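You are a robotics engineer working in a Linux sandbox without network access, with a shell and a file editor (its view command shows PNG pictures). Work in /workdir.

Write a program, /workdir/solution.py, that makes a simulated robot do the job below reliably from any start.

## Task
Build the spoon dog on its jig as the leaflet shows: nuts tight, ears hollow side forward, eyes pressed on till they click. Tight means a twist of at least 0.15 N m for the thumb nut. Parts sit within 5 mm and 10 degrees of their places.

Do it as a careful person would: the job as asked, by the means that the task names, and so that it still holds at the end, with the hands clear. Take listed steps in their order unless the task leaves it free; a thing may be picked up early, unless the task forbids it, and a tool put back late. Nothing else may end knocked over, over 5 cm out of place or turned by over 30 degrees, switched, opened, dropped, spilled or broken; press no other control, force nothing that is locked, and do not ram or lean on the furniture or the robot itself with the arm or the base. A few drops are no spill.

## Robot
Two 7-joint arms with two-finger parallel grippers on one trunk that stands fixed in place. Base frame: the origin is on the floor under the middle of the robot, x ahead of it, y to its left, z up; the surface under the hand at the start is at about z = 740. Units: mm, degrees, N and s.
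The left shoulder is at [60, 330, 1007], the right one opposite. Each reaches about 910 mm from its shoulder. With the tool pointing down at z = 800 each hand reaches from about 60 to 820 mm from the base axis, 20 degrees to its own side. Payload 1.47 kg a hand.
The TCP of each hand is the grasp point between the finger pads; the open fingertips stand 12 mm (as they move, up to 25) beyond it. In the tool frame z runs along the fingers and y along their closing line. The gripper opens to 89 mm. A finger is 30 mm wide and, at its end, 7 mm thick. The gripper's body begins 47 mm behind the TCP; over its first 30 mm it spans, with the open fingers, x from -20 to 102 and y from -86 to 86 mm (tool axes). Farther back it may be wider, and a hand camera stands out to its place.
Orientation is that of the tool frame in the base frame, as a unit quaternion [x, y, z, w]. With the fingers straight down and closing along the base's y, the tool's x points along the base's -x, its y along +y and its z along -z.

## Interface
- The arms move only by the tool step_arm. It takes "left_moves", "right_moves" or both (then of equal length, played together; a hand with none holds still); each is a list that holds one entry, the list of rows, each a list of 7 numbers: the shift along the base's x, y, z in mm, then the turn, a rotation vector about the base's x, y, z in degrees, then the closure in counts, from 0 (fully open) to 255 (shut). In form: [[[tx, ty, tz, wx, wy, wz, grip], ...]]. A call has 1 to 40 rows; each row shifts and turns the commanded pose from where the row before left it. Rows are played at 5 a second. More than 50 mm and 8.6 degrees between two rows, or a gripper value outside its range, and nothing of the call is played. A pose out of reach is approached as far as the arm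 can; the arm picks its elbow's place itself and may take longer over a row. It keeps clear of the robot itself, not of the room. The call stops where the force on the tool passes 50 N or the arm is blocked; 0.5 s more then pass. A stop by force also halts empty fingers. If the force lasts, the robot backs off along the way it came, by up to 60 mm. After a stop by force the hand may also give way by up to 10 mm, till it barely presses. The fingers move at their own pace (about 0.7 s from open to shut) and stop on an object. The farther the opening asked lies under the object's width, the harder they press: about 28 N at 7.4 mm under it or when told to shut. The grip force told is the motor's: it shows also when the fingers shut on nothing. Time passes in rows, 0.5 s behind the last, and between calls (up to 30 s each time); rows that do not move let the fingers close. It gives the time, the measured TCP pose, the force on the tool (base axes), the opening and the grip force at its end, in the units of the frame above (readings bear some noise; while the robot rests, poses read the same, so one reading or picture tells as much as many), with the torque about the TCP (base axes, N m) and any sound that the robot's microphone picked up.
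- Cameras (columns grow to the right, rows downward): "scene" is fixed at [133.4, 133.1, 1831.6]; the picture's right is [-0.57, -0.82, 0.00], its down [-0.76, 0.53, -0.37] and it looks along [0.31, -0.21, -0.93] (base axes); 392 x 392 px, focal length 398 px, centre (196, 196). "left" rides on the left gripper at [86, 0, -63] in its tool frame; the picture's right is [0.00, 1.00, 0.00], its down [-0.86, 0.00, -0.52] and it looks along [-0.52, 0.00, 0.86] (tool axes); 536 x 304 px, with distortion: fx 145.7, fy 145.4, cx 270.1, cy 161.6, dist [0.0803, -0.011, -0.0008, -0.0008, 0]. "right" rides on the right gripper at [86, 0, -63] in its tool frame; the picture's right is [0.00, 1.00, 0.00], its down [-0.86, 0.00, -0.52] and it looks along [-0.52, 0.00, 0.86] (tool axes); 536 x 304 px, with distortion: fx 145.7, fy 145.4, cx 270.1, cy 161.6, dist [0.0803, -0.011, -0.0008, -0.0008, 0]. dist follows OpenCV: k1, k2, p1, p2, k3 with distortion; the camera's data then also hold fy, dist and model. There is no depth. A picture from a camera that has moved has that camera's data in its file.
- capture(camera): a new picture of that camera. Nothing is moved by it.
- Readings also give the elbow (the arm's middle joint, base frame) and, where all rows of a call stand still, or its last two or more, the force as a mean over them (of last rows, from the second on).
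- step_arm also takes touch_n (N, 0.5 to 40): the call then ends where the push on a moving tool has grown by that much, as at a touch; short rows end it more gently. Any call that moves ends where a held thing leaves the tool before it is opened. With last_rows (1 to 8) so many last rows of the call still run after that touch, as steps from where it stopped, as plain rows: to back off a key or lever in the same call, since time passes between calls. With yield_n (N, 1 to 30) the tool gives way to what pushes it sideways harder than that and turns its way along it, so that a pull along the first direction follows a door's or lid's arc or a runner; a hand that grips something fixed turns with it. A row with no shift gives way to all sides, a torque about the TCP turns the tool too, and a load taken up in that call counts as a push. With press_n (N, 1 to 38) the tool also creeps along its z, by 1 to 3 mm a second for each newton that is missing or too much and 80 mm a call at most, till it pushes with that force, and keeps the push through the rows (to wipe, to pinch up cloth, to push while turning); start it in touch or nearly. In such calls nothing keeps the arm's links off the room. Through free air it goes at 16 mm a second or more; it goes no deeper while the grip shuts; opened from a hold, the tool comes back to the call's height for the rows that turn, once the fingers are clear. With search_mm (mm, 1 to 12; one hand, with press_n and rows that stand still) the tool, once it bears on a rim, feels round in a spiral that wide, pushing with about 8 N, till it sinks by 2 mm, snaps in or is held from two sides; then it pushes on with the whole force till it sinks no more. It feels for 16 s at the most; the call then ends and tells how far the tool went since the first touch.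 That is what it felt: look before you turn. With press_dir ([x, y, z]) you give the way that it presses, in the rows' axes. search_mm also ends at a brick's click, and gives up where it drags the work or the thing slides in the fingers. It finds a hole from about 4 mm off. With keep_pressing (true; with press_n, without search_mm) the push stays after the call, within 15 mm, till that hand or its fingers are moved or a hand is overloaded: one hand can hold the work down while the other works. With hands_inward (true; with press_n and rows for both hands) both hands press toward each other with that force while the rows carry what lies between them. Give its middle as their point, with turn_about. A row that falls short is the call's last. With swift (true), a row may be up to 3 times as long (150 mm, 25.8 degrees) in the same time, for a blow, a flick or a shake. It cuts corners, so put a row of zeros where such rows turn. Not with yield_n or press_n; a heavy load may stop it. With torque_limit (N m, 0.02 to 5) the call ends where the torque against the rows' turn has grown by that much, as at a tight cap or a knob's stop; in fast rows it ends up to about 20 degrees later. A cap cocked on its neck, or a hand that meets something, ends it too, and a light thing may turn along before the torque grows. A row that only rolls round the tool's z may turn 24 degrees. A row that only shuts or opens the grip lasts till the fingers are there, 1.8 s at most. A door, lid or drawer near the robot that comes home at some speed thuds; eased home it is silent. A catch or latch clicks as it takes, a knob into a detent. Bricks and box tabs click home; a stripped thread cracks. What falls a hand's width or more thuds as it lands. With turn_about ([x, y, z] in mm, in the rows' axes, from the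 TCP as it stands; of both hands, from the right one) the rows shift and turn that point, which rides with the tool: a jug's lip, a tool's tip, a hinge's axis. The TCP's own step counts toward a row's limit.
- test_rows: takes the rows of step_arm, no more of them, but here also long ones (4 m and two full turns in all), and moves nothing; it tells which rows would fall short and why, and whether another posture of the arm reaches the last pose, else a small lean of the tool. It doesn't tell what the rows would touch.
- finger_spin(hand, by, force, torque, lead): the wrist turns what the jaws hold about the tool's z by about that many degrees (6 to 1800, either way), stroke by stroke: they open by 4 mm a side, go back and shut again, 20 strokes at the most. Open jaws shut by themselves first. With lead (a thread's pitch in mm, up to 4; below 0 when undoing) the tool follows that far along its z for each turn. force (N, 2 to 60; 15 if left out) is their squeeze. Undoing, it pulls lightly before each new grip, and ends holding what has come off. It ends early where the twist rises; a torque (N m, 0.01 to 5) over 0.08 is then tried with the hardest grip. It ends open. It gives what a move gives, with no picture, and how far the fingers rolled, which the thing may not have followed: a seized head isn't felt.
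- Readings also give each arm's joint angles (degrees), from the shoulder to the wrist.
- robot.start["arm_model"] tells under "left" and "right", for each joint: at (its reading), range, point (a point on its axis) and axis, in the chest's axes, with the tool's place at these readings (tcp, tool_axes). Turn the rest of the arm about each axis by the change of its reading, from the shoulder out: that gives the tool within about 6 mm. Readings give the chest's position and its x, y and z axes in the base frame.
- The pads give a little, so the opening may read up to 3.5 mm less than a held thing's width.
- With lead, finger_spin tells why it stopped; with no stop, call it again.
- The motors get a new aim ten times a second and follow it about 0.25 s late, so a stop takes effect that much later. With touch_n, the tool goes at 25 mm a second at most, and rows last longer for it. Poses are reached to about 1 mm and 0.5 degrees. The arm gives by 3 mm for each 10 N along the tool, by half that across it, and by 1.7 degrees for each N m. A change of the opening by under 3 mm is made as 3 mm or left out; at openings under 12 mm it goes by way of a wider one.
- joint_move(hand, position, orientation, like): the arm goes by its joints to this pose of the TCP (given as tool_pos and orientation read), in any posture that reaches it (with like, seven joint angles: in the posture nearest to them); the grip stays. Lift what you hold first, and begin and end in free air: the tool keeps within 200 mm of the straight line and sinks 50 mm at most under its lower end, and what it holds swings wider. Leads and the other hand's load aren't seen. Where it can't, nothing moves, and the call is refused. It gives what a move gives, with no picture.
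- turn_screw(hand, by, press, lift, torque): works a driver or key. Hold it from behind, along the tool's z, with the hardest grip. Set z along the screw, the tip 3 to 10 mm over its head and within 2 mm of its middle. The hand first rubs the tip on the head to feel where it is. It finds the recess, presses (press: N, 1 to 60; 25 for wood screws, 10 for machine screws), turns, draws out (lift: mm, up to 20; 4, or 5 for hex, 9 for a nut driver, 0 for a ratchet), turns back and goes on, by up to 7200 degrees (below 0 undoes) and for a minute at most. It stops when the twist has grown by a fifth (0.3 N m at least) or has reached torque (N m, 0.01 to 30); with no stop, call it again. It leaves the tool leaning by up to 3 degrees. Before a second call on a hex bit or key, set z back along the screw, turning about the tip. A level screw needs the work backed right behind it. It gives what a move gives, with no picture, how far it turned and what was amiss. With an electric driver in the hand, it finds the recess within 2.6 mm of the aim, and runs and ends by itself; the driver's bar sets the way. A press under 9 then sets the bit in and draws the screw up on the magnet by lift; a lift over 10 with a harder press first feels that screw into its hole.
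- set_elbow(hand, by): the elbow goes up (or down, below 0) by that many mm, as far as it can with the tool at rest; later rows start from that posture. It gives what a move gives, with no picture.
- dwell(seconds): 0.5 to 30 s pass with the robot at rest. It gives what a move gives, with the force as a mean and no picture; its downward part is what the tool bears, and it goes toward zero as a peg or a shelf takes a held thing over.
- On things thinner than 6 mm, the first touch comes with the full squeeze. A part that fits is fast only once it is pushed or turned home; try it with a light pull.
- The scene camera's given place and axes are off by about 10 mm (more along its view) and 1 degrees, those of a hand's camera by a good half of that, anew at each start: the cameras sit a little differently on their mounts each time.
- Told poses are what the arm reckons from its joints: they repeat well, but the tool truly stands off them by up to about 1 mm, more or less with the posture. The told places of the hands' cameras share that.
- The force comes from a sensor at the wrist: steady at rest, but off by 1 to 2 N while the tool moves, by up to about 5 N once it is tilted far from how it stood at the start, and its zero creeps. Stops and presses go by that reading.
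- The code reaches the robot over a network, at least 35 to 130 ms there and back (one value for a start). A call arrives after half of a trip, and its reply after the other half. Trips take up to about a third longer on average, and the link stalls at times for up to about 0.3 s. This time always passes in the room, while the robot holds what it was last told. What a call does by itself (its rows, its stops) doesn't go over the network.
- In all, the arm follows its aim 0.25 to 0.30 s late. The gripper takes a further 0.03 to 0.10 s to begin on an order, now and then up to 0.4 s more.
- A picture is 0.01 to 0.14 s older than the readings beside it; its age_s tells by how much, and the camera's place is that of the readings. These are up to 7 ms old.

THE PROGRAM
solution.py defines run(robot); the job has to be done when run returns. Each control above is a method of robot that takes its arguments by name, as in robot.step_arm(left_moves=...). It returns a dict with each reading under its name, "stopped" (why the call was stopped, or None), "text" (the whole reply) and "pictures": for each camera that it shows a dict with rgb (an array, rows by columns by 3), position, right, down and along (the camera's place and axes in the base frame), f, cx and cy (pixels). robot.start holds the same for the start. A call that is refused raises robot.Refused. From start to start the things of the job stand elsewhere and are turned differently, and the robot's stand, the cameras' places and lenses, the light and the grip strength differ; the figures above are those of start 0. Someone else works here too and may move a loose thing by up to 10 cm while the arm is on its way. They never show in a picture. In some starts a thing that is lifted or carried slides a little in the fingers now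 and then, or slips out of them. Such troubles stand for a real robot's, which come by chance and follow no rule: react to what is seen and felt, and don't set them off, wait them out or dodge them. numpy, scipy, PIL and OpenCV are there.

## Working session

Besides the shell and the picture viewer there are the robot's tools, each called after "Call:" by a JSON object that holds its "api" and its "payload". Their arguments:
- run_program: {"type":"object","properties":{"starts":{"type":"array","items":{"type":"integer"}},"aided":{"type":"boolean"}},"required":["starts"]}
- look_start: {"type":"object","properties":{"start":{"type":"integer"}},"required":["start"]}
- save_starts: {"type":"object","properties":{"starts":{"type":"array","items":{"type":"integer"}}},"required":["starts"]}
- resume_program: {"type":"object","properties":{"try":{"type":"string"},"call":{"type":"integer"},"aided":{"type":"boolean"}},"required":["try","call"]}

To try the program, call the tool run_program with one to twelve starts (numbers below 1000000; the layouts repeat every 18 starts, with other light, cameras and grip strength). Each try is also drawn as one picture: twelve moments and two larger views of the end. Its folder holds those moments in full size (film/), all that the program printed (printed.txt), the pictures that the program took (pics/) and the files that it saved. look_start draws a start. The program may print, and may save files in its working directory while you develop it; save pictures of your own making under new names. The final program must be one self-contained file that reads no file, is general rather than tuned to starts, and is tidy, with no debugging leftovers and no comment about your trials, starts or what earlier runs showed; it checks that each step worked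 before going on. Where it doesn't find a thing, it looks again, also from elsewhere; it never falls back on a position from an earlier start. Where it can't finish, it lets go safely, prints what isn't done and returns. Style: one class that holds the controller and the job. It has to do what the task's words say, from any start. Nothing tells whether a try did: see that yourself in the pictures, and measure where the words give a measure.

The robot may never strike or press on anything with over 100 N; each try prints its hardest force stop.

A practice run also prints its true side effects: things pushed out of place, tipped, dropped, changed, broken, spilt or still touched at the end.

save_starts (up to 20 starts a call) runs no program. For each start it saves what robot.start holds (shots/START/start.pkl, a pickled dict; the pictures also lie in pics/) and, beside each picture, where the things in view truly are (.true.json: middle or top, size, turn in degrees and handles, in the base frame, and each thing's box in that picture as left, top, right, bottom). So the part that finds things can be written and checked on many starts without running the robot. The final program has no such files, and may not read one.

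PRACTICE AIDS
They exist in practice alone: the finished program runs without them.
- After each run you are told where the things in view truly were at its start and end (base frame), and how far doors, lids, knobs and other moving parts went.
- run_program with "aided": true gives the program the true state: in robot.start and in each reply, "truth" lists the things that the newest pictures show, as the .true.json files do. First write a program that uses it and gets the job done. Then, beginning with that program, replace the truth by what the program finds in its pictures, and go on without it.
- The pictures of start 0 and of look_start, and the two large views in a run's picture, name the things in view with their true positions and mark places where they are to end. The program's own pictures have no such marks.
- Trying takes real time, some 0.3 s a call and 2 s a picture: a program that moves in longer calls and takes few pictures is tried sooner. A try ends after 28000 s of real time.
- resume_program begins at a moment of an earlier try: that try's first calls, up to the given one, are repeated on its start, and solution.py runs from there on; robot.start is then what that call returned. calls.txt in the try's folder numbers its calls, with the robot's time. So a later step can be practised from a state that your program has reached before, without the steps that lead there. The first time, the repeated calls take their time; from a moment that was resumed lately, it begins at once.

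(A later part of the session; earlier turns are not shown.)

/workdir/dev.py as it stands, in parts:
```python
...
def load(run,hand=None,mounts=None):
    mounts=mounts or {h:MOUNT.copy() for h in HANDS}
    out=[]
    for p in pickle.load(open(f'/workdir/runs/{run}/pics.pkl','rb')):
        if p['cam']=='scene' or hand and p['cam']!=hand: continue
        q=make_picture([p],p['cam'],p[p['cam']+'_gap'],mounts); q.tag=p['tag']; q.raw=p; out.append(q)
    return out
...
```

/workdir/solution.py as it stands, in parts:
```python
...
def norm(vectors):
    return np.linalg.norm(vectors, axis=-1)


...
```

```bash
cd /workdir; ls runs/048_start98 runs/048_start98/film; cat tmp/q6.py; ./py tmp/q6.py 048 2>&1 | tail -20
```

```text
runs/048_start98:
calls.txt
film
film.png
pics
printed.txt
solution.py

runs/048_start98/film:
00_0s.png
01_47s.png
02_123s.png
03_215s.png
04_343s.png
05_537s.png
06_865s.png
07_1072s.png
08_1327s.png
09_1632s.png
10_2064s.png
11_2423s.png
import glob,pickle,os,sys,re,numpy as np
sys.path.insert(0,'/workdir')
from harness import *
rows={}
for run in sorted(sum([glob.glob(f'runs/{r}_start*') for r in sys.argv[1:]],[])):
    if 'is built' not in open(run+'/printed.txt').read(): continue
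    n=len(os.listdir(run+'/p')); seen={}; jig=None
    for i in list(range(n-12,n))+[8,9,10]:
        p=pickle.load(open(f'{run}/p/{i}.pkl','rb'))
        for x in p.truth:
            if 'jig' in x['name']: jig=np.array(x['centre'])
            elif i>20 and ('leg' in x['name'] or x['name'] in('spoon spine','spoon tail','spoon skull','spoon tongue')): seen[x['name']]=x
            elif i>20 and 'ear' in x['name']: seen['ear%d'%(x['centre'][0]>p.world[0][1][0,3])]=x
    jig=np.array(seen['spoon spine']['centre'])
    rows[run]={k:np.array([*(np.array(x['centre'])-jig*[1,1,0]),x['yaw'],x['tilt']]) for k,x in seen.items()}
names=sorted({k for r in rows.values() for k in r})
med={k:np.median([r[k] for r in rows.values() if k in r],0) for k in names}
print(' '*12,*['%-11s'%k.replace('spoon ','').replace(' leg','')[:11] for k in names])
for run,r in rows.items():
    print(run[5:].ljust(12),*['%3.1f %3d %2d '%(np.linalg.norm((r[k]-med[k])[:3]),r[k][3]+90,r[k][4]) if k in r else ' '*11 for k in names])
Traceback (most recent call last):
  File "/workdir/tmp/q6.py", line 7, in <module>
    n=len(os.listdir(run+'/p')); seen={}; jig=None
          ~~~~~~~~~~^^^^^^^^^^
FileNotFoundError: [Errno 2] No such file or directory: 'runs/048_start100/p'
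```

View /workdir/runs/048_start98/film.png

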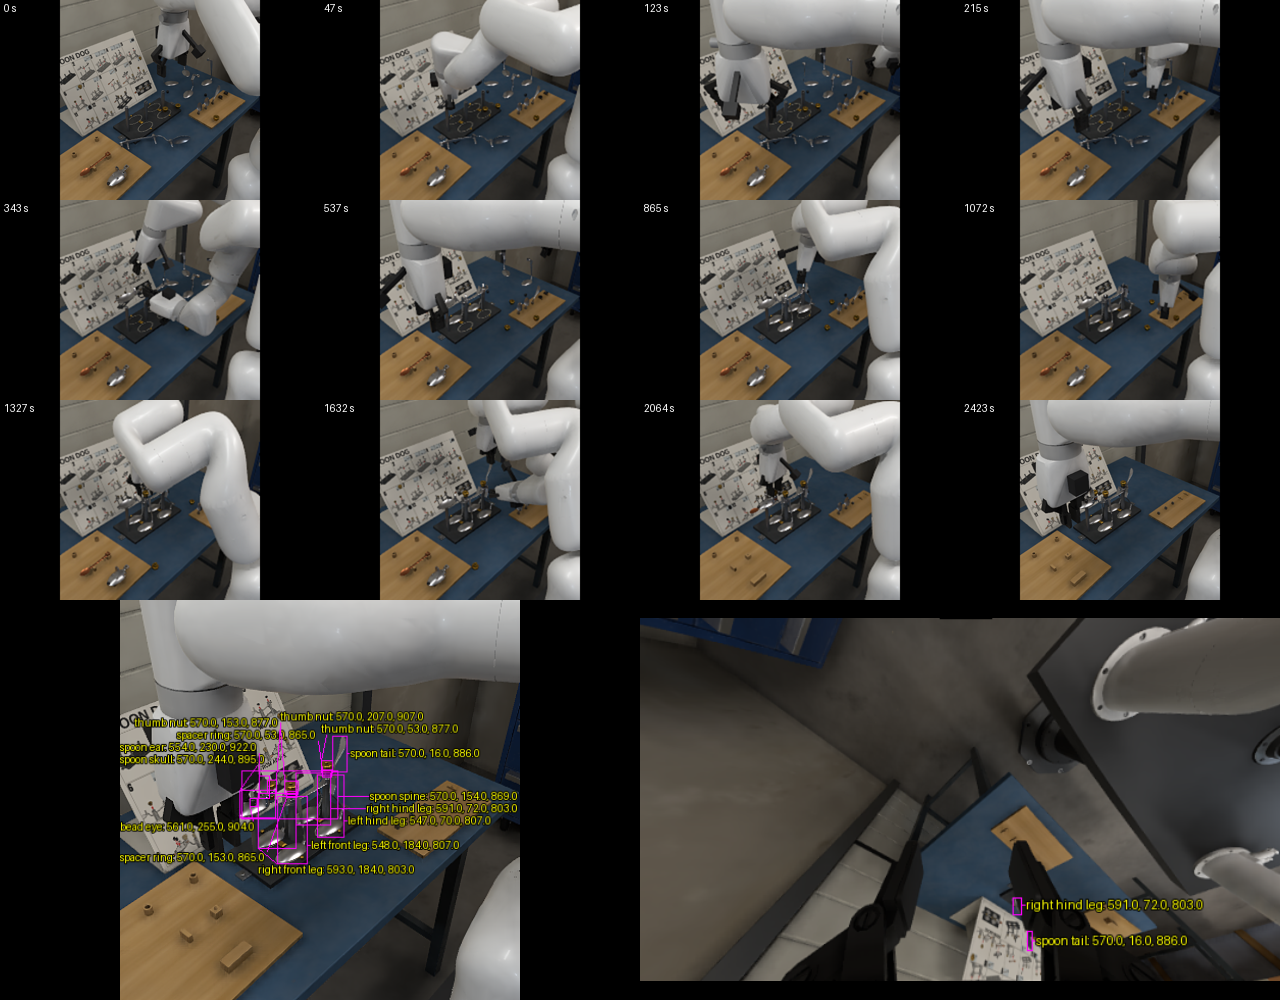

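```bash
cd /workdir && tail -12 runs/048_start98/calls.txt | cut -c1-260; ls runs/048_start98/pics | tail -12; ls runs/048_start98/pics | wc -l; cat tmp/v1.py; grep -n "def withdraw" -A28 solution.py; grep -n "def last_look" -A32 solution.py;  grep -n "def build" -A60 solution.py
```

```text
1594 2409.6 s capture
1595 2409.6 s capture
1596 2409.8 s test_rows
1597 2416.6 s step_arm
1598 2416.6 s capture
1599 2416.7 s capture
1600 2416.8 s test_rows
1601 2419.6 s step_arm
1602 2419.6 s capture
1603 2419.7 s capture
1604 2420.0 s test_rows
1605 2422.8 s step_arm
990_left.json
990_left.png
991_left.json
991_left.png
993_left.json
993_left.png
994_left.json
994_left.png
996_left.json
996_left.png
997_left.json
997_left.png
1322
import sys,glob,cv2,numpy as np,json
run=sys.argv[1]; ims=[]
caps=[int(l.split()[0]) for l in open(f'/workdir/runs/{run}/calls.txt') if 'capture' in l]
fs=sorted([f for f in glob.glob(f'/workdir/runs/{run}/pics/*.png') if '/000_' not in f],key=lambda f:int(f.split('/')[-1].split('_')[0]))
print(len(caps),len(fs))
for n in sys.argv[2:]:
    f=fs[caps.index(int(n))]; im=cv2.imread(f)
    im=np.clip(255*(im/255.)**.7,0,255).astype(np.uint8); j=json.load(open(f[:-4]+'.json'))
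    cv2.putText(im,n+' '+f.split('/')[-1],(5,14),0,.5,(0,255,255)); ims.append(im); print(n,f.split('/')[-1],np.round(j['position']),np.round(j['along'],2))
while len(ims)%2: ims.append(0*ims[0])
cv2.imwrite('/workdir/tmp/v.png',np.vstack([np.hstack(ims[i:i+2]) for i in range(0,len(ims),2)]))
2972:    def withdraw(self):
2973-        """Sets down what a hand still holds and takes both hands away from the work."""
2974-        for hand in sorted(HANDS, key=lambda hand: not self.held[hand]):
2975-            try:
2976-                if self.held[hand]:
2977-                    self.put_down(hand)
2978-                self.park(hand)
2979-            except Trouble as trouble:
2980-                print(f"The {hand} hand stays where it is: {trouble}.")
2981-
2982-    def build(self):
2983-        try:
2984-            self.prepare()
2985-            for step in self.steps:
2986-                self.do(step)
2987-            self.last_look()
2988-        except Exception as trouble:
2989-            print(f"Stopped: {trouble}.")
2990-        self.withdraw()
2991-        left = [step.name for step in self.steps if not (step.thing and step.fast)]
2992-        print("Not done: " + ", ".join(left) + "." if left else "The spoon dog is built.")
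2993-
2994-
2995-def run(robot):
2996-    SpoonDog(robot).build()
2963:    def last_look(self):
2964-        """Checks once more the parts that no nut holds, and mounts again those that have come off."""
2965-        for kinds in ((TAIL,), (EYE, EAR)):
2966-            steps = [step for step in self.steps if step.kind in kinds]
2967-            pictures = self.views_of(steps[0].thing, 150)
2968-            for step in steps:
2969-                if self.shown_in_place(step, pictures) < 0.42:
2970-                    self.do(step)
2971-
2972-    def withdraw(self):
2973-        """Sets down what a hand still holds and takes both hands away from the work."""
2974-        for hand in sorted(HANDS, key=lambda hand: not self.held[hand]):
2975-            try:
2976-                if self.held[hand]:
2977-                    self.put_down(hand)
2978-                self.park(hand)
2979-            except Trouble as trouble:
2980-                print(f"The {hand} hand stays where it is: {trouble}.")
2981-
2982-    def build(self):
2983-        try:
2984-            self.prepare()
2985-            for step in self.steps:
2986-                self.do(step)
2987-            self.last_look()
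2988-        except Exception as trouble:
2989-            print(f"Stopped: {trouble}.")
2990-        self.withdraw()
2991-        left = [step.name for step in self.steps if not (step.thing and step.fast)]
2992-        print("Not done: " + ", ".join(left) + "." if left else "The spoon dog is built.")
2993-
2994-
2995-def run(robot):
2982:    def build(self):
2983-        try:
2984-            self.prepare()
2985-            for step in self.steps:
2986-                self.do(step)
2987-            self.last_look()
2988-        except Exception as trouble:
2989-            print(f"Stopped: {trouble}.")
2990-        self.withdraw()
2991-        left = [step.name for step in self.steps if not (step.thing and step.fast)]
2992-        print("Not done: " + ", ".join(left) + "." if left else "The spoon dog is built.")
2993-
2994-
2995-def run(robot):
2996-    SpoonDog(robot).build()
```

```bash
cd /workdir && grep -n "def park" -A24 solution.py; grep -n "PARK\|REST_AT" solution.py | head; ls runs/048_start98/pics | sort -n | tail -14; cat runs/048_start98/pics/$(ls runs/048_start98/pics | sort -n | grep json | tail -1)
```

```text
1918:    def parked(self, hand):
1919-        off = inv(self.rest_pose(hand)) @ self.tool(hand)
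1920-        return norm(off[:3, 3]) < 80 and angle(off[:3, 2], Z) < 25
1921-
1922-    def shape_hand(self, hand, gap):
1923-        """Sets an empty hand's opening, after taking it away from anything that its fingers would meet."""
1924-        tool = self.tool(hand)[None]
1925-        points = around(self.obstacles(hand), tool[0, :3, 3])
1926-        clear = [self.room(tool, each, points)[0] for each in np.linspace(self.gap(hand), gap, 8)]
1927-        if min(clear) < min(5, clear[0] - 1):
1928-            self.park(hand)
1929-        self.set_gap(hand, gap)
1930-
1931:    def park(self, hand):
1932-        """Takes a hand out of the other's way."""
1933-        if not self.parked(hand):
1934-            self.travel(hand, self.rest_pose(hand), 0)
1935-        self.trail[hand] = []
1936-
1937-    # ------------------------------------------------------------ looking about
1938-
1939-    def look_at(self, hand, target, distance, dislike, margin=20.0):
1940-        """A picture of a point from about that far. `dislike` rates tool poses and the sides from which they look."""
1941-        tools, cost = viewpoints(target, distance)
1942-        cost = cost + dislike(tools, unit((tools @ MOUNT)[:, :3, 3] - target))
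1943-        points, joints, tries = thinned(self.obstacles(hand, with_other=False), 8.0), np.zeros((len(tools), 7)), 0
1944-        total = np.full(len(tools), np.inf)
1945-        groups = np.array_split(np.argsort(cost), 24)
1946-        for group, later in zip(groups, [cost[group[0]] for group in groups[1:]] + [np.inf]):
1947-            group = group[self.tool_room(hand, tools[group]) >= margin]
1948-            if len(group):
1949-                awkward, joints[group] = self.posture_cost(hand, tools[group], points)
1950-                way = (np.abs(joints[group] - self.joints(hand)) * [1, 1, 1, 1, 1, 1, 0.6]).max(1)
1951-                tight = np.maximum(0, 45 - self.link_room(hand, joints[group]))
1952-                total[group] = np.where(tight < 42, cost[group] + awkward + way / 60 + (tight / 20) ** 2, np.inf)
1953-            while total.min() < later + 2 and tries < 6:
1954-                best, tries = total.argmin(), tries + 1
1955-                try:
1657_left.json
1657_left.png
1661_left.json
1661_left.png
1662_left.json
1662_left.png
1666_left.json
1666_left.png
1667_left.json
1667_left.png
1670_left.json
1670_left.png
1671_left.json
1671_left.png
{"position": [615.5, 306.2, 1033.9], "right": [-0.158, -0.8939, 0.4196], "down": [-0.8047, 0.3628, 0.4699], "along": [-0.5722, -0.2634, -0.7766], "f": 145.7, "cx": 270.1, "cy": 161.6, "fy": 145.4, "dist": [0.0803, -0.011, -0.0008, -0.0008, 0], "model": "radial", "age_s": 0.031}
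```

```bash
cd /workdir && grep -n "def rest_pose" -A10 solution.py; cat > tmp/e1.py <<'EOF'
import sys,glob,cv2,numpy as np,json
# crops of the head from the last pictures of each final-file run
run=sys.argv[1]; starts=sys.argv[2].split(','); heads=eval(sys.argv[3])
rows=[]
for s,head in zip(starts,heads):
    d=f'/workdir/runs/{run}_start{s}/pics/'
    fs=sorted([f for f in glob.glob(d+'*.png')],key=lambda f:int(f.split('/')[-1].split('_')[0]))
    seen=[];row=[]
    for f in fs[::-1]:
        j=json.load(open(f[:-4]+'.json'))
        p=np.array(j['position'])
        if any(np.linalg.norm(p-q)<5 for q in seen): continue
        seen.append(p)
        R=np.array([j['right'],j['down'],j['along']]); c=R@(np.array(head)-p)
        x,y=c[0]/c[2],c[1]/c[2]; r2=x*x+y*y; k=1+.0803*r2-.011*r2*r2
        u,v=j['cx']+j['f']*x*k,j['cy']+j['f']*y*k
        h=int(55*j['f']/c[2])
        im=cv2.imread(f); im=cv2.getRectSubPix(im,(2*h,2*h),(u,v))
        im=np.clip(255*(im/255.)**.65,0,255).astype(np.uint8)
        im=cv2.resize(im,(300,300),interpolation=cv2.INTER_CUBIC); cv2.putText(im,s,(5,16),0,.6,(0,255,255),2)
        row.append(im)
        if len(row)==int(sys.argv[4]): break
    rows.append(np.hstack(row))
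while len(rows)%2: rows.append(0*rows[0])
cv2.imwrite('/workdir/tmp/v.png',np.vstack([np.hstack(rows[i:i+2]) for i in range(0,len(rows),2)]))
EOF
./py tmp/e1.py 048 98,99,100,101,102,103 "[(570,240,912),(520,90,912),(670,340,912),(470,190,912),(470,190,912),(470,90,912)]" 3
```

```text
1914:    def rest_pose(self, hand):
1915-        joints = np.append(REST_POSTURE[:6], self.joints(hand)[6].clip(-120, 120))
1916-        return forward(self.arms[hand], joints[None])[0][0]
1917-
1918-    def parked(self, hand):
1919-        off = inv(self.rest_pose(hand)) @ self.tool(hand)
1920-        return norm(off[:3, 3]) < 80 and angle(off[:3, 2], Z) < 25
1921-
1922-    def shape_hand(self, hand, gap):
1923-        """Sets an empty hand's opening, after taking it away from anything that its fingers would meet."""
1924-        tool = self.tool(hand)[None]
```

View /workdir/tmp/v.png

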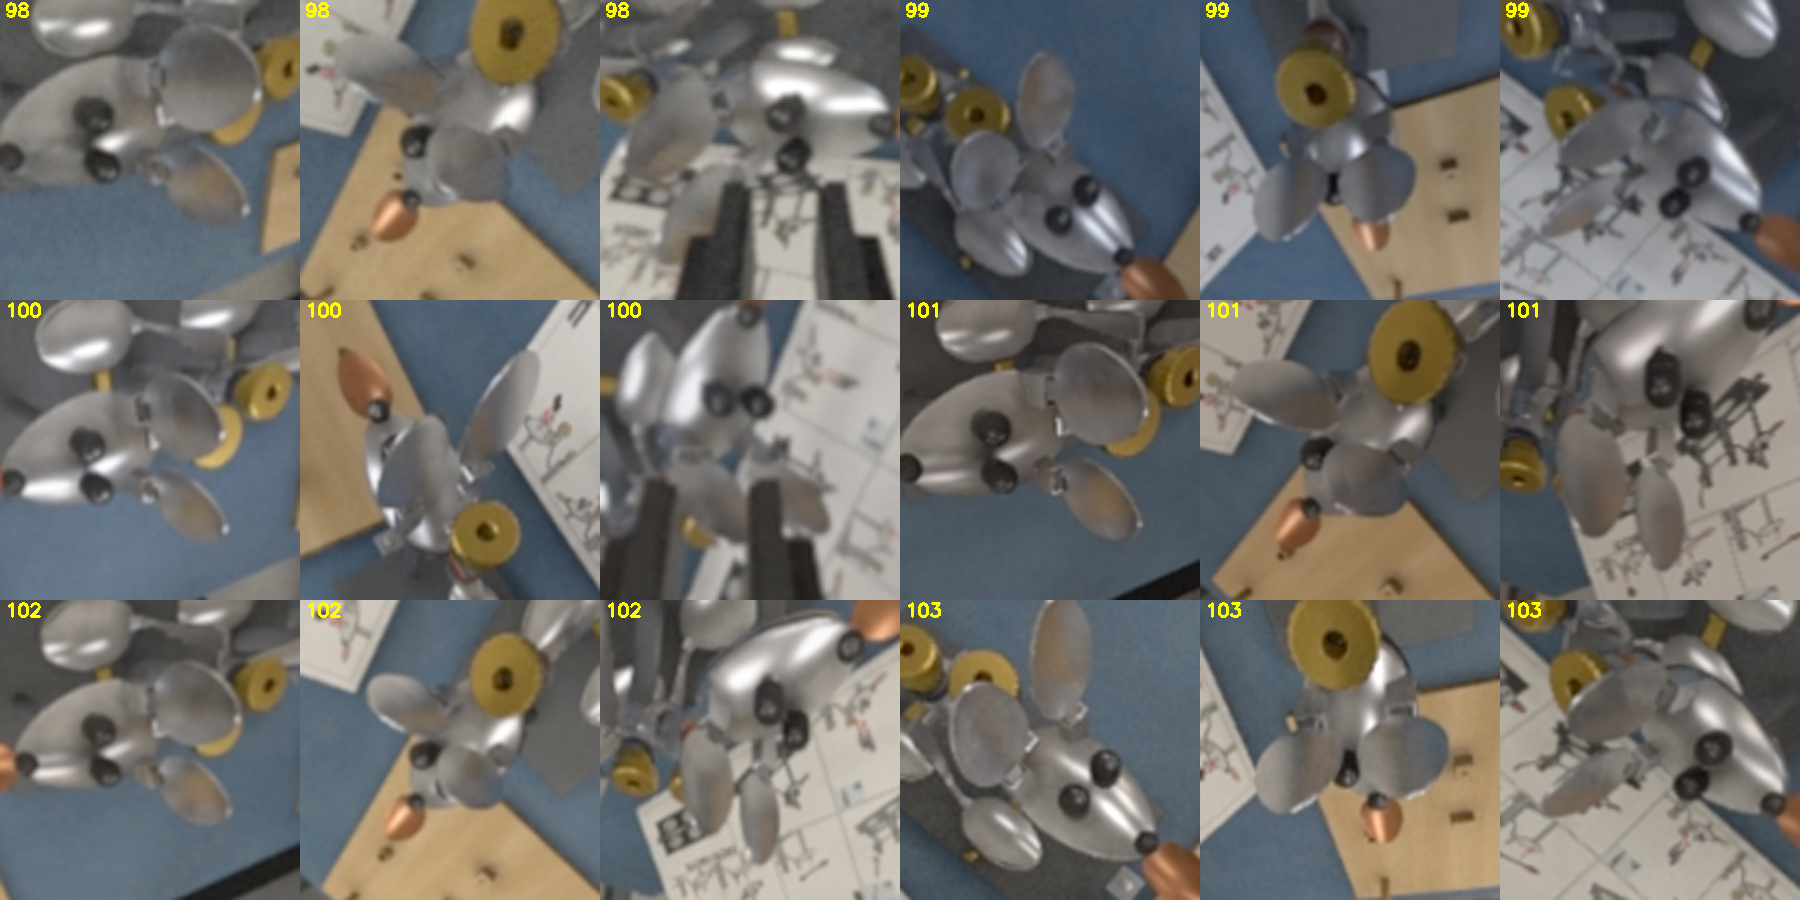

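```bash
cd /workdir && ./py tmp/e1.py 048 104,105,106,107,108,109 "[(520,240,912),(570,140,912),(470,240,912),(470,290,912),(520,140,912),(470,240,912)]" 3
```

```text
(no output)
```

View /workdir/tmp/v.png

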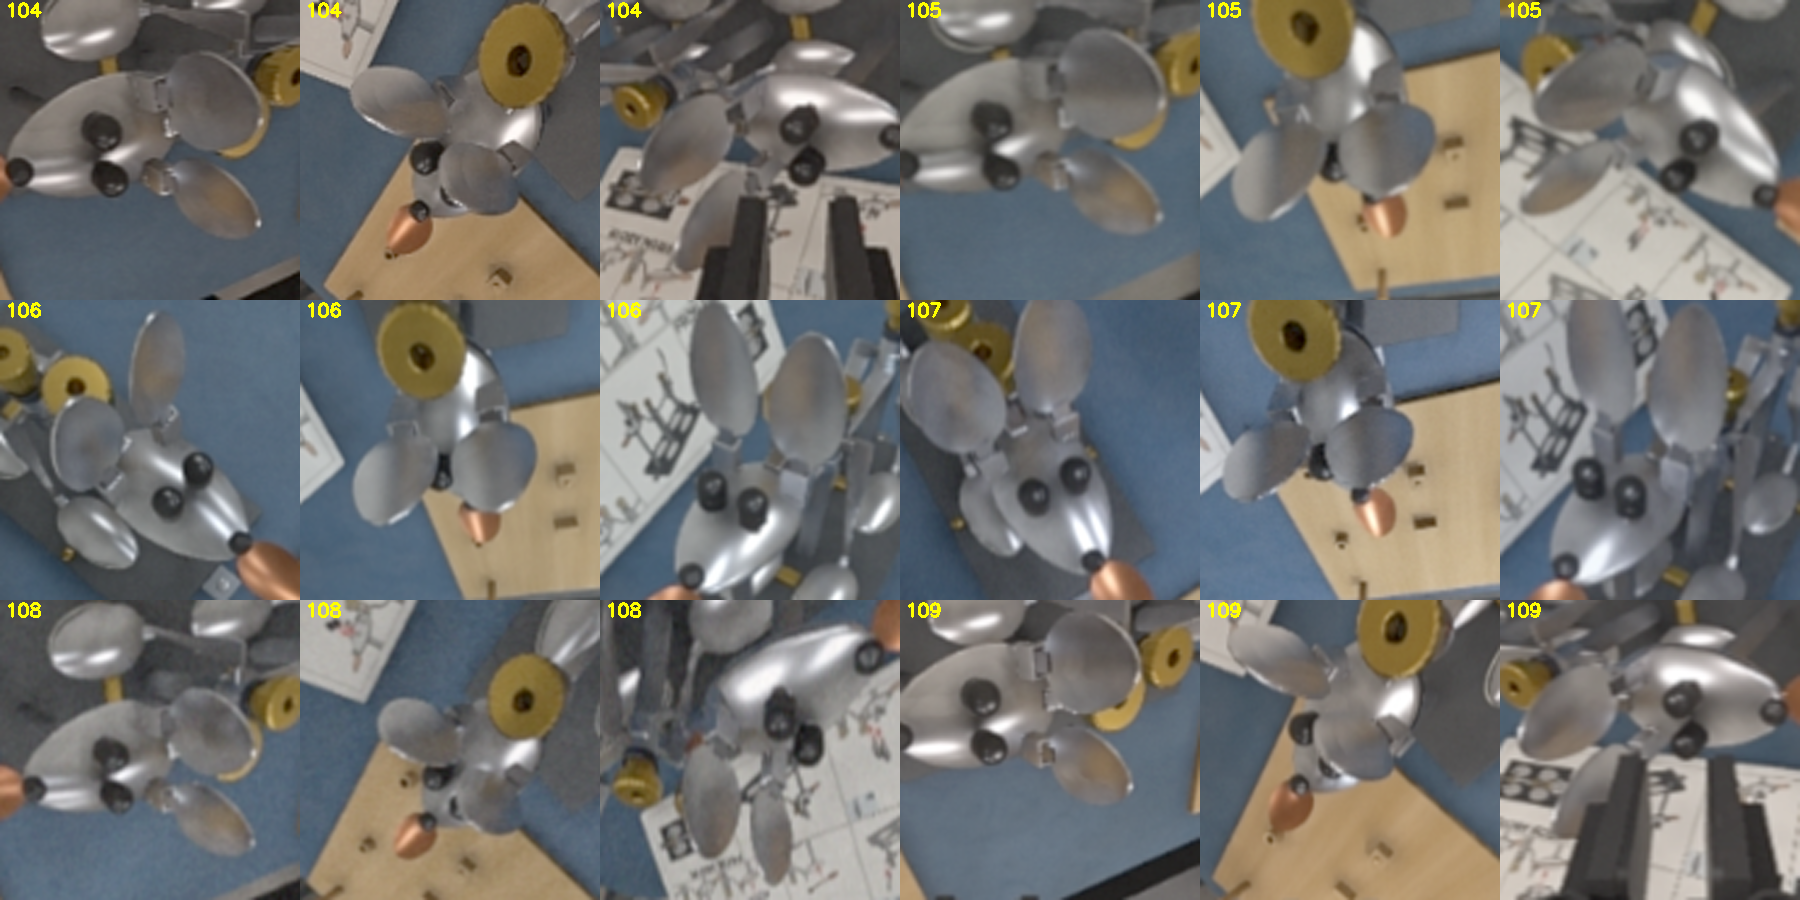

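```bash
cd /workdir && grep -n "^class \|^def \|^# ---\|^    # ---" solution.py | awk -F: '{printf "%s:%s | ", $1, substr($2,1,40)}' | cut -c1-6000; echo; cat > tmp/e2.py <<'EOF'
import pickle,numpy as np,importlib.util
spec=importlib.util.spec_from_file_location('s','/workdir/solution.py'); s=importlib.util.module_from_spec(spec); spec.loader.exec_module(s)
print(s.REST_POSTURE)
EOF
./py tmp/e2.py; sed -n 1,60p solution.py
```

```text
25:# -------------------------------------- | 27:def pose(rotation=np.eye(3), place=(0, 0 | 33:def shift(*place) | 37:def turn(axis, degrees) | 41:def twist(step) | 46:def untwist(T) | 50:def inv(T) | 54:def apply(T, points) | 61:def norm(vectors) | 65:def unit(vectors) | 70:def angle(a, b) | 74:def turned(T) | 79:def heading(T) | 83:# -------------------------------------- | 85:def loft(rings, closed=False) | 106:def circle(count) | 111:def lathe(profile, x=0.0, y=0.0, closed= | 118:def block(profile, x=0.0, y=0.0, closed= | 124:def box(x, y, z) | 128:def tube(outer, inner, z, x=0.0, y=0.0) | 132:def socket(outer, inner, z, x=0.0, y=0.0 | 136:def strip(stations, thickness) | 145:def bowl(length, width, depth, wall=1.0) | 156:def paint(points) | 163:def moved(T, mesh) | 169:def join(*meshes) | 174:def scatter(mesh, spacing) | 186:# -------------------------------------- | 192:def finger_tip(gap) | 197:def counts(gap) | 201:def finger_mesh(gap) | 209:def finger_screen(gap, pads=True) | 219:def hand_boxes(gap) | 234:def hand_distance(points, gap) | 248:def hand_clearance(tools, gap, points, m | 267:def hand_points(gap) | 278:# -------------------------------------- | 287:def make_arm(model, chest) | 296:def forward(arm, joints) | 311:def inverse(arm, tools, seed=None, steps | 344:def link_balls(arm, joints) | 351:def rows_along(tools, grip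, stride, swin | 365:# -------------------------------------- | 378:def resting_poses(points, likes, leaning | 398:def make_kind(name, mesh, spacing=2.5, s | 410:def make_thing(kind, T) | 415:def middle_of(thing) | 419:def grip(start, end, closing, width, cos | 424:def chamfered_ring(outer, inner, z, cham | 429:def chamfered_socket(outer, inner, z, x= | 434:def jig_kind() | 443:def leaflet_kind() | 448:def spoon_board_kind() | 455:def fittings_board_kind() | 462:def spine_kind() | 482:def leg_kind(hind, left) | 507:def spacer_kind() | 513:def nut_kind() | 519:def tail_kind() | 528:def tongue_kind() | 542:def skull_kind() | 553:def eye_kind() | 559:def ear_kind() | 580:# -------------------------------------- | 587:def grain_of(rgb) | 592:def make_picture(shots, hand, gap, mount | 603:def camera(picture) | 607:def pixels(picture, points) | 624:def project(picture, points) | 628:def in_frame(picture, spots, border=0) | 634:def rays(picture, spots) | 642:def sample(image, spots, how=cv2.INTER_L | 647:def hidden(points, faces) | 671:def outline(picture, mesh, T, spacing=2. | 691:def some(record, keep) | 695:def edge_marks(picture, marks, reach) | 722:def observe(picture, body, faces, reach, | 729:def screens(picture, bodies, pads=True) | 737:def leverage(marks, frame) | 743:def agreement(marks, moves=0.0, width=0. | 749:def best_guess(found, jacobian, doubt) | 769:def settle(found, jacobian, doubt, drift | 781:def pooled(groups) | 787:def fit(pictures, body, doubt, others=() | 816:def climb(merit, doubt, count=1500, roun | 827:def mount_by_fingers(pictures) | 847:def calibrate(pictures, jig, jig_doubt) | 881:# -------------------------------------- | 887:def ground_at(height) | 891:def ground_cells(points) | 897:def in_sight(picture) | 908:def blend(pictures, maps, points) |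 919:def colours(picture) | 925:def best_slab(image, extent, headings, b | 943:def table_colour(picture) | 949:def find_jig(pictures) | 961:def find_leaflet(pictures, jig) | 985:def from_rim(points, jig) | 992:def on_table(points, jig, margin=0.0) | 996:def fall_risk(points, jig) | 1002:def on_slab(points, thing, margin=0.0) | 1008:def nearest_pictures(pictures, body, cou | 1019:def find_board(pictures, kind, jig, know | 1035:def drawn(picture, shapes) | 1044:def covered(picture, things) | 1058:def surfaces(picture, jig, things) | 1075:def clues(picture, jig, things) | 1095:def occupancy(pictures, jig, things, low | 1111:def filled(volume, colour, points) | 1117:def apart(kind, first, second) | 1123:def distinct(kind, rated, count, least) | 1132:def floor_under(points, things, margin=- | 1143:def rough_poses(kind, volume, things, co | 1176:def closer_pose(kind, volume, things, T, | 1195:def set_down(thing, things) | 1203:def stands(thing) | 1208:def levelled(T, point) | 1214:def afloat(thing, things) | 1224:def tried(pictures, kind, T, things) | 1242:def small_things(pictures, kind, volume, | 1272:def overlaps(thing, others) | 1278:def find_parts(pictures, jig, things, ki | 1304:def reconsidered(pictures, jig, thing, o | 1323:def perched_nut(pictures, place, things) | 1339:# -------------------------------------- | 1347:def opening(width) | 1352:def thinned(points, spacing) | 1357:def around(points, place) | 1364:def grasps_at(site, flips) | 1382:def usable(kind, site, tools, cost, low= | 1393:def together(records) | 1398:def grasps_of(kind) | 1403:def over_floor(tool, width, things) | 1411:def low_grasps(thing, things) | 1426:def rough_grasps(thing, things) | 1448:def pushing_poses(own, way, floor) | 1467:def usual_rests(thing) | 1475:def along_axis(grasps) | 1481:def likeliest_hole(tries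, play, reach) | 1493:def make_step(name, kind, support, seat, | 1500:def leaflet_steps() | 1517:# -------------------------------------- | 1519:class Trouble(Exception) | 1523:class Blocked(Trouble) | 1527:class Lost(Trouble) | 1535:def facing(place, yaw=0.0, lean=0.0) | 1543:def other(hand) | 1547:def viewpoints(target, distance) | 1558:def from_side(wish, yaw=None) | 1566:class SpoonDog | 1585:    # ---------------------------------- | 1678:    # ---------------------------------- | 1749:    # ---------------------------------- | 1937:    # ---------------------------------- | 2118:    # ---------------------------------- | 2399:    # ---------------------------------- | 2627:    # ---------------------------------- | 2857:    # ---------------------------------- | 2995:def run(robot) | 

[-25. -30.   0. 125.   0.  85.   0.]
"""Builds the spoon dog on its jig with both arms.

Parts are found and measured by fitting the edges of their models to the hand cameras' pictures.
Lengths are in mm and poses are 4 x 4 matrices. The dog's axes, which all part models share, have
x toward the tail, y to the dog's right and z up.
"""
import contextlib
import functools
import itertools
from types import SimpleNamespace

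import cv2
import numpy as np
from scipy.ndimage import gaussian_filter, map_coordinates, maximum_filter
from scipy.spatial import ConvexHull, cKDTree
from scipy.spatial.transform import Rotation, Slerp

HANDS = ("left", "right")
X, Y, Z = np.eye(3)

# Plain named values. Two records are the same only if they are one object.
Record = type("Record", (SimpleNamespace,), {name: getattr(object, name) for name in ("__eq__", "__ne__", "__hash__")})


# ---------------------------------------------------------------- poses

def pose(rotation=np.eye(3), place=(0, 0, 0)):
    result = np.eye(4)
    result[:3, :3], result[:3, 3] = rotation, place
    return result


def shift(*place):
    return pose(place=np.ravel(place))


def turn(axis, degrees):
    return pose(Rotation.from_rotvec(np.radians(degrees) * unit(axis)).as_matrix())


def twist(step):
    """The pose of a shift and a rotation vector (radians)."""
    return pose(Rotation.from_rotvec(step[3:]).as_matrix(), step[:3])


def untwist(T):
    return np.concatenate([T[:3, 3], Rotation.from_matrix(T[:3, :3]).as_rotvec()])


def inv(T):
    return np.linalg.inv(T)


def apply(T, points):
    """Points under one pose, or under each of a stack of poses."""
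    if T.ndim == 2:
        return points @ T[:3, :3].T + T[:3, 3]
    return points @ T[:, :3, :3].transpose(0, 2, 1) + T[:, None, :3, 3]
```

```bash
cd /workdir && n=$(grep -n "def take\b\|def pick" solution.py | head -1 | cut -d: -f1); grep -n "    def " solution.py | awk -F'[:(]' '{gsub(/ +def /,"",$2); printf "%s:%s ", $1,$2}'
```

```text
840:merit 975:poses 978:merit 1180:poses 1186:merit 1253:best_at 1530:__init__ 1560:dislike 1567:__init__ 1587:tool 1591:joints 1598:gap 1601:force 1605:call 1619:play 1631:check_hold 1642:still 1645:line 1658:set_gap 1663:picture 1673:feel 1680:above_floor 1692:obstacles 1700:room 1707:load_room 1715:tool_room 1722:arm_room 1728:between_arms 1734:link_room 1742:posture_cost 1751:lifted 1763:detours 1798:path_through 1806:can_follow 1817:route 1824:risk 1842:follow 1855:wound 1861:move_joints 1865:rise 1879:unwind 1893:travel 1914:rest_pose 1918:parked 1922:shape_hand 1931:park 1939:look_at 1962:find_the_jig 1979:calibrate_cameras 1999:survey 2011:table_spots 2016:find 2019:missing 2027:only_small_missing 2030:gone 2038:follow_board 2049:take_stock 2075:views_of 2078:look_closely 2089:search 2120:holder 2123:strain 2132:grasp_cost 2155:cheapest 2194:free_ground 2206:hands_for 2209:places_aside 2228:ways_aside 2235:ways_by_table 2247:meeting 2273:ways_by_air 2309:ways 2326:plan 2342:free_run 2349:strokes 2373:nudges 2388:way_out 2401:side_views 2414:come_up_to 2428:beside 2434:locate 2449:take 2483:let_go 2491:lift 2504:watch 2510:dislike 2524:measure_hold 2531:refit 2552:set_aside 2562:put_down 2581:shake_out 2589:nudge 2607:carry_out 2629:align 2645:agree_on 2654:press 2660:off_seat 2663:peck 2672:find_way_in 2685:lower 2700:start_thread 2715:insert 2729:tighten 2740:tighten_again 2758:press_till_click 2768:press_from_above 2787:clicked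 2792:mount 2820:shown_in_place 2827:check 2859:way_aside 2866:way_to_clear 2879:loose 2882:recover 2889:fell_in_place 2910:next_way 2927:do 2958:prepare 2963:last_look 2972:withdraw 2982:build 
```

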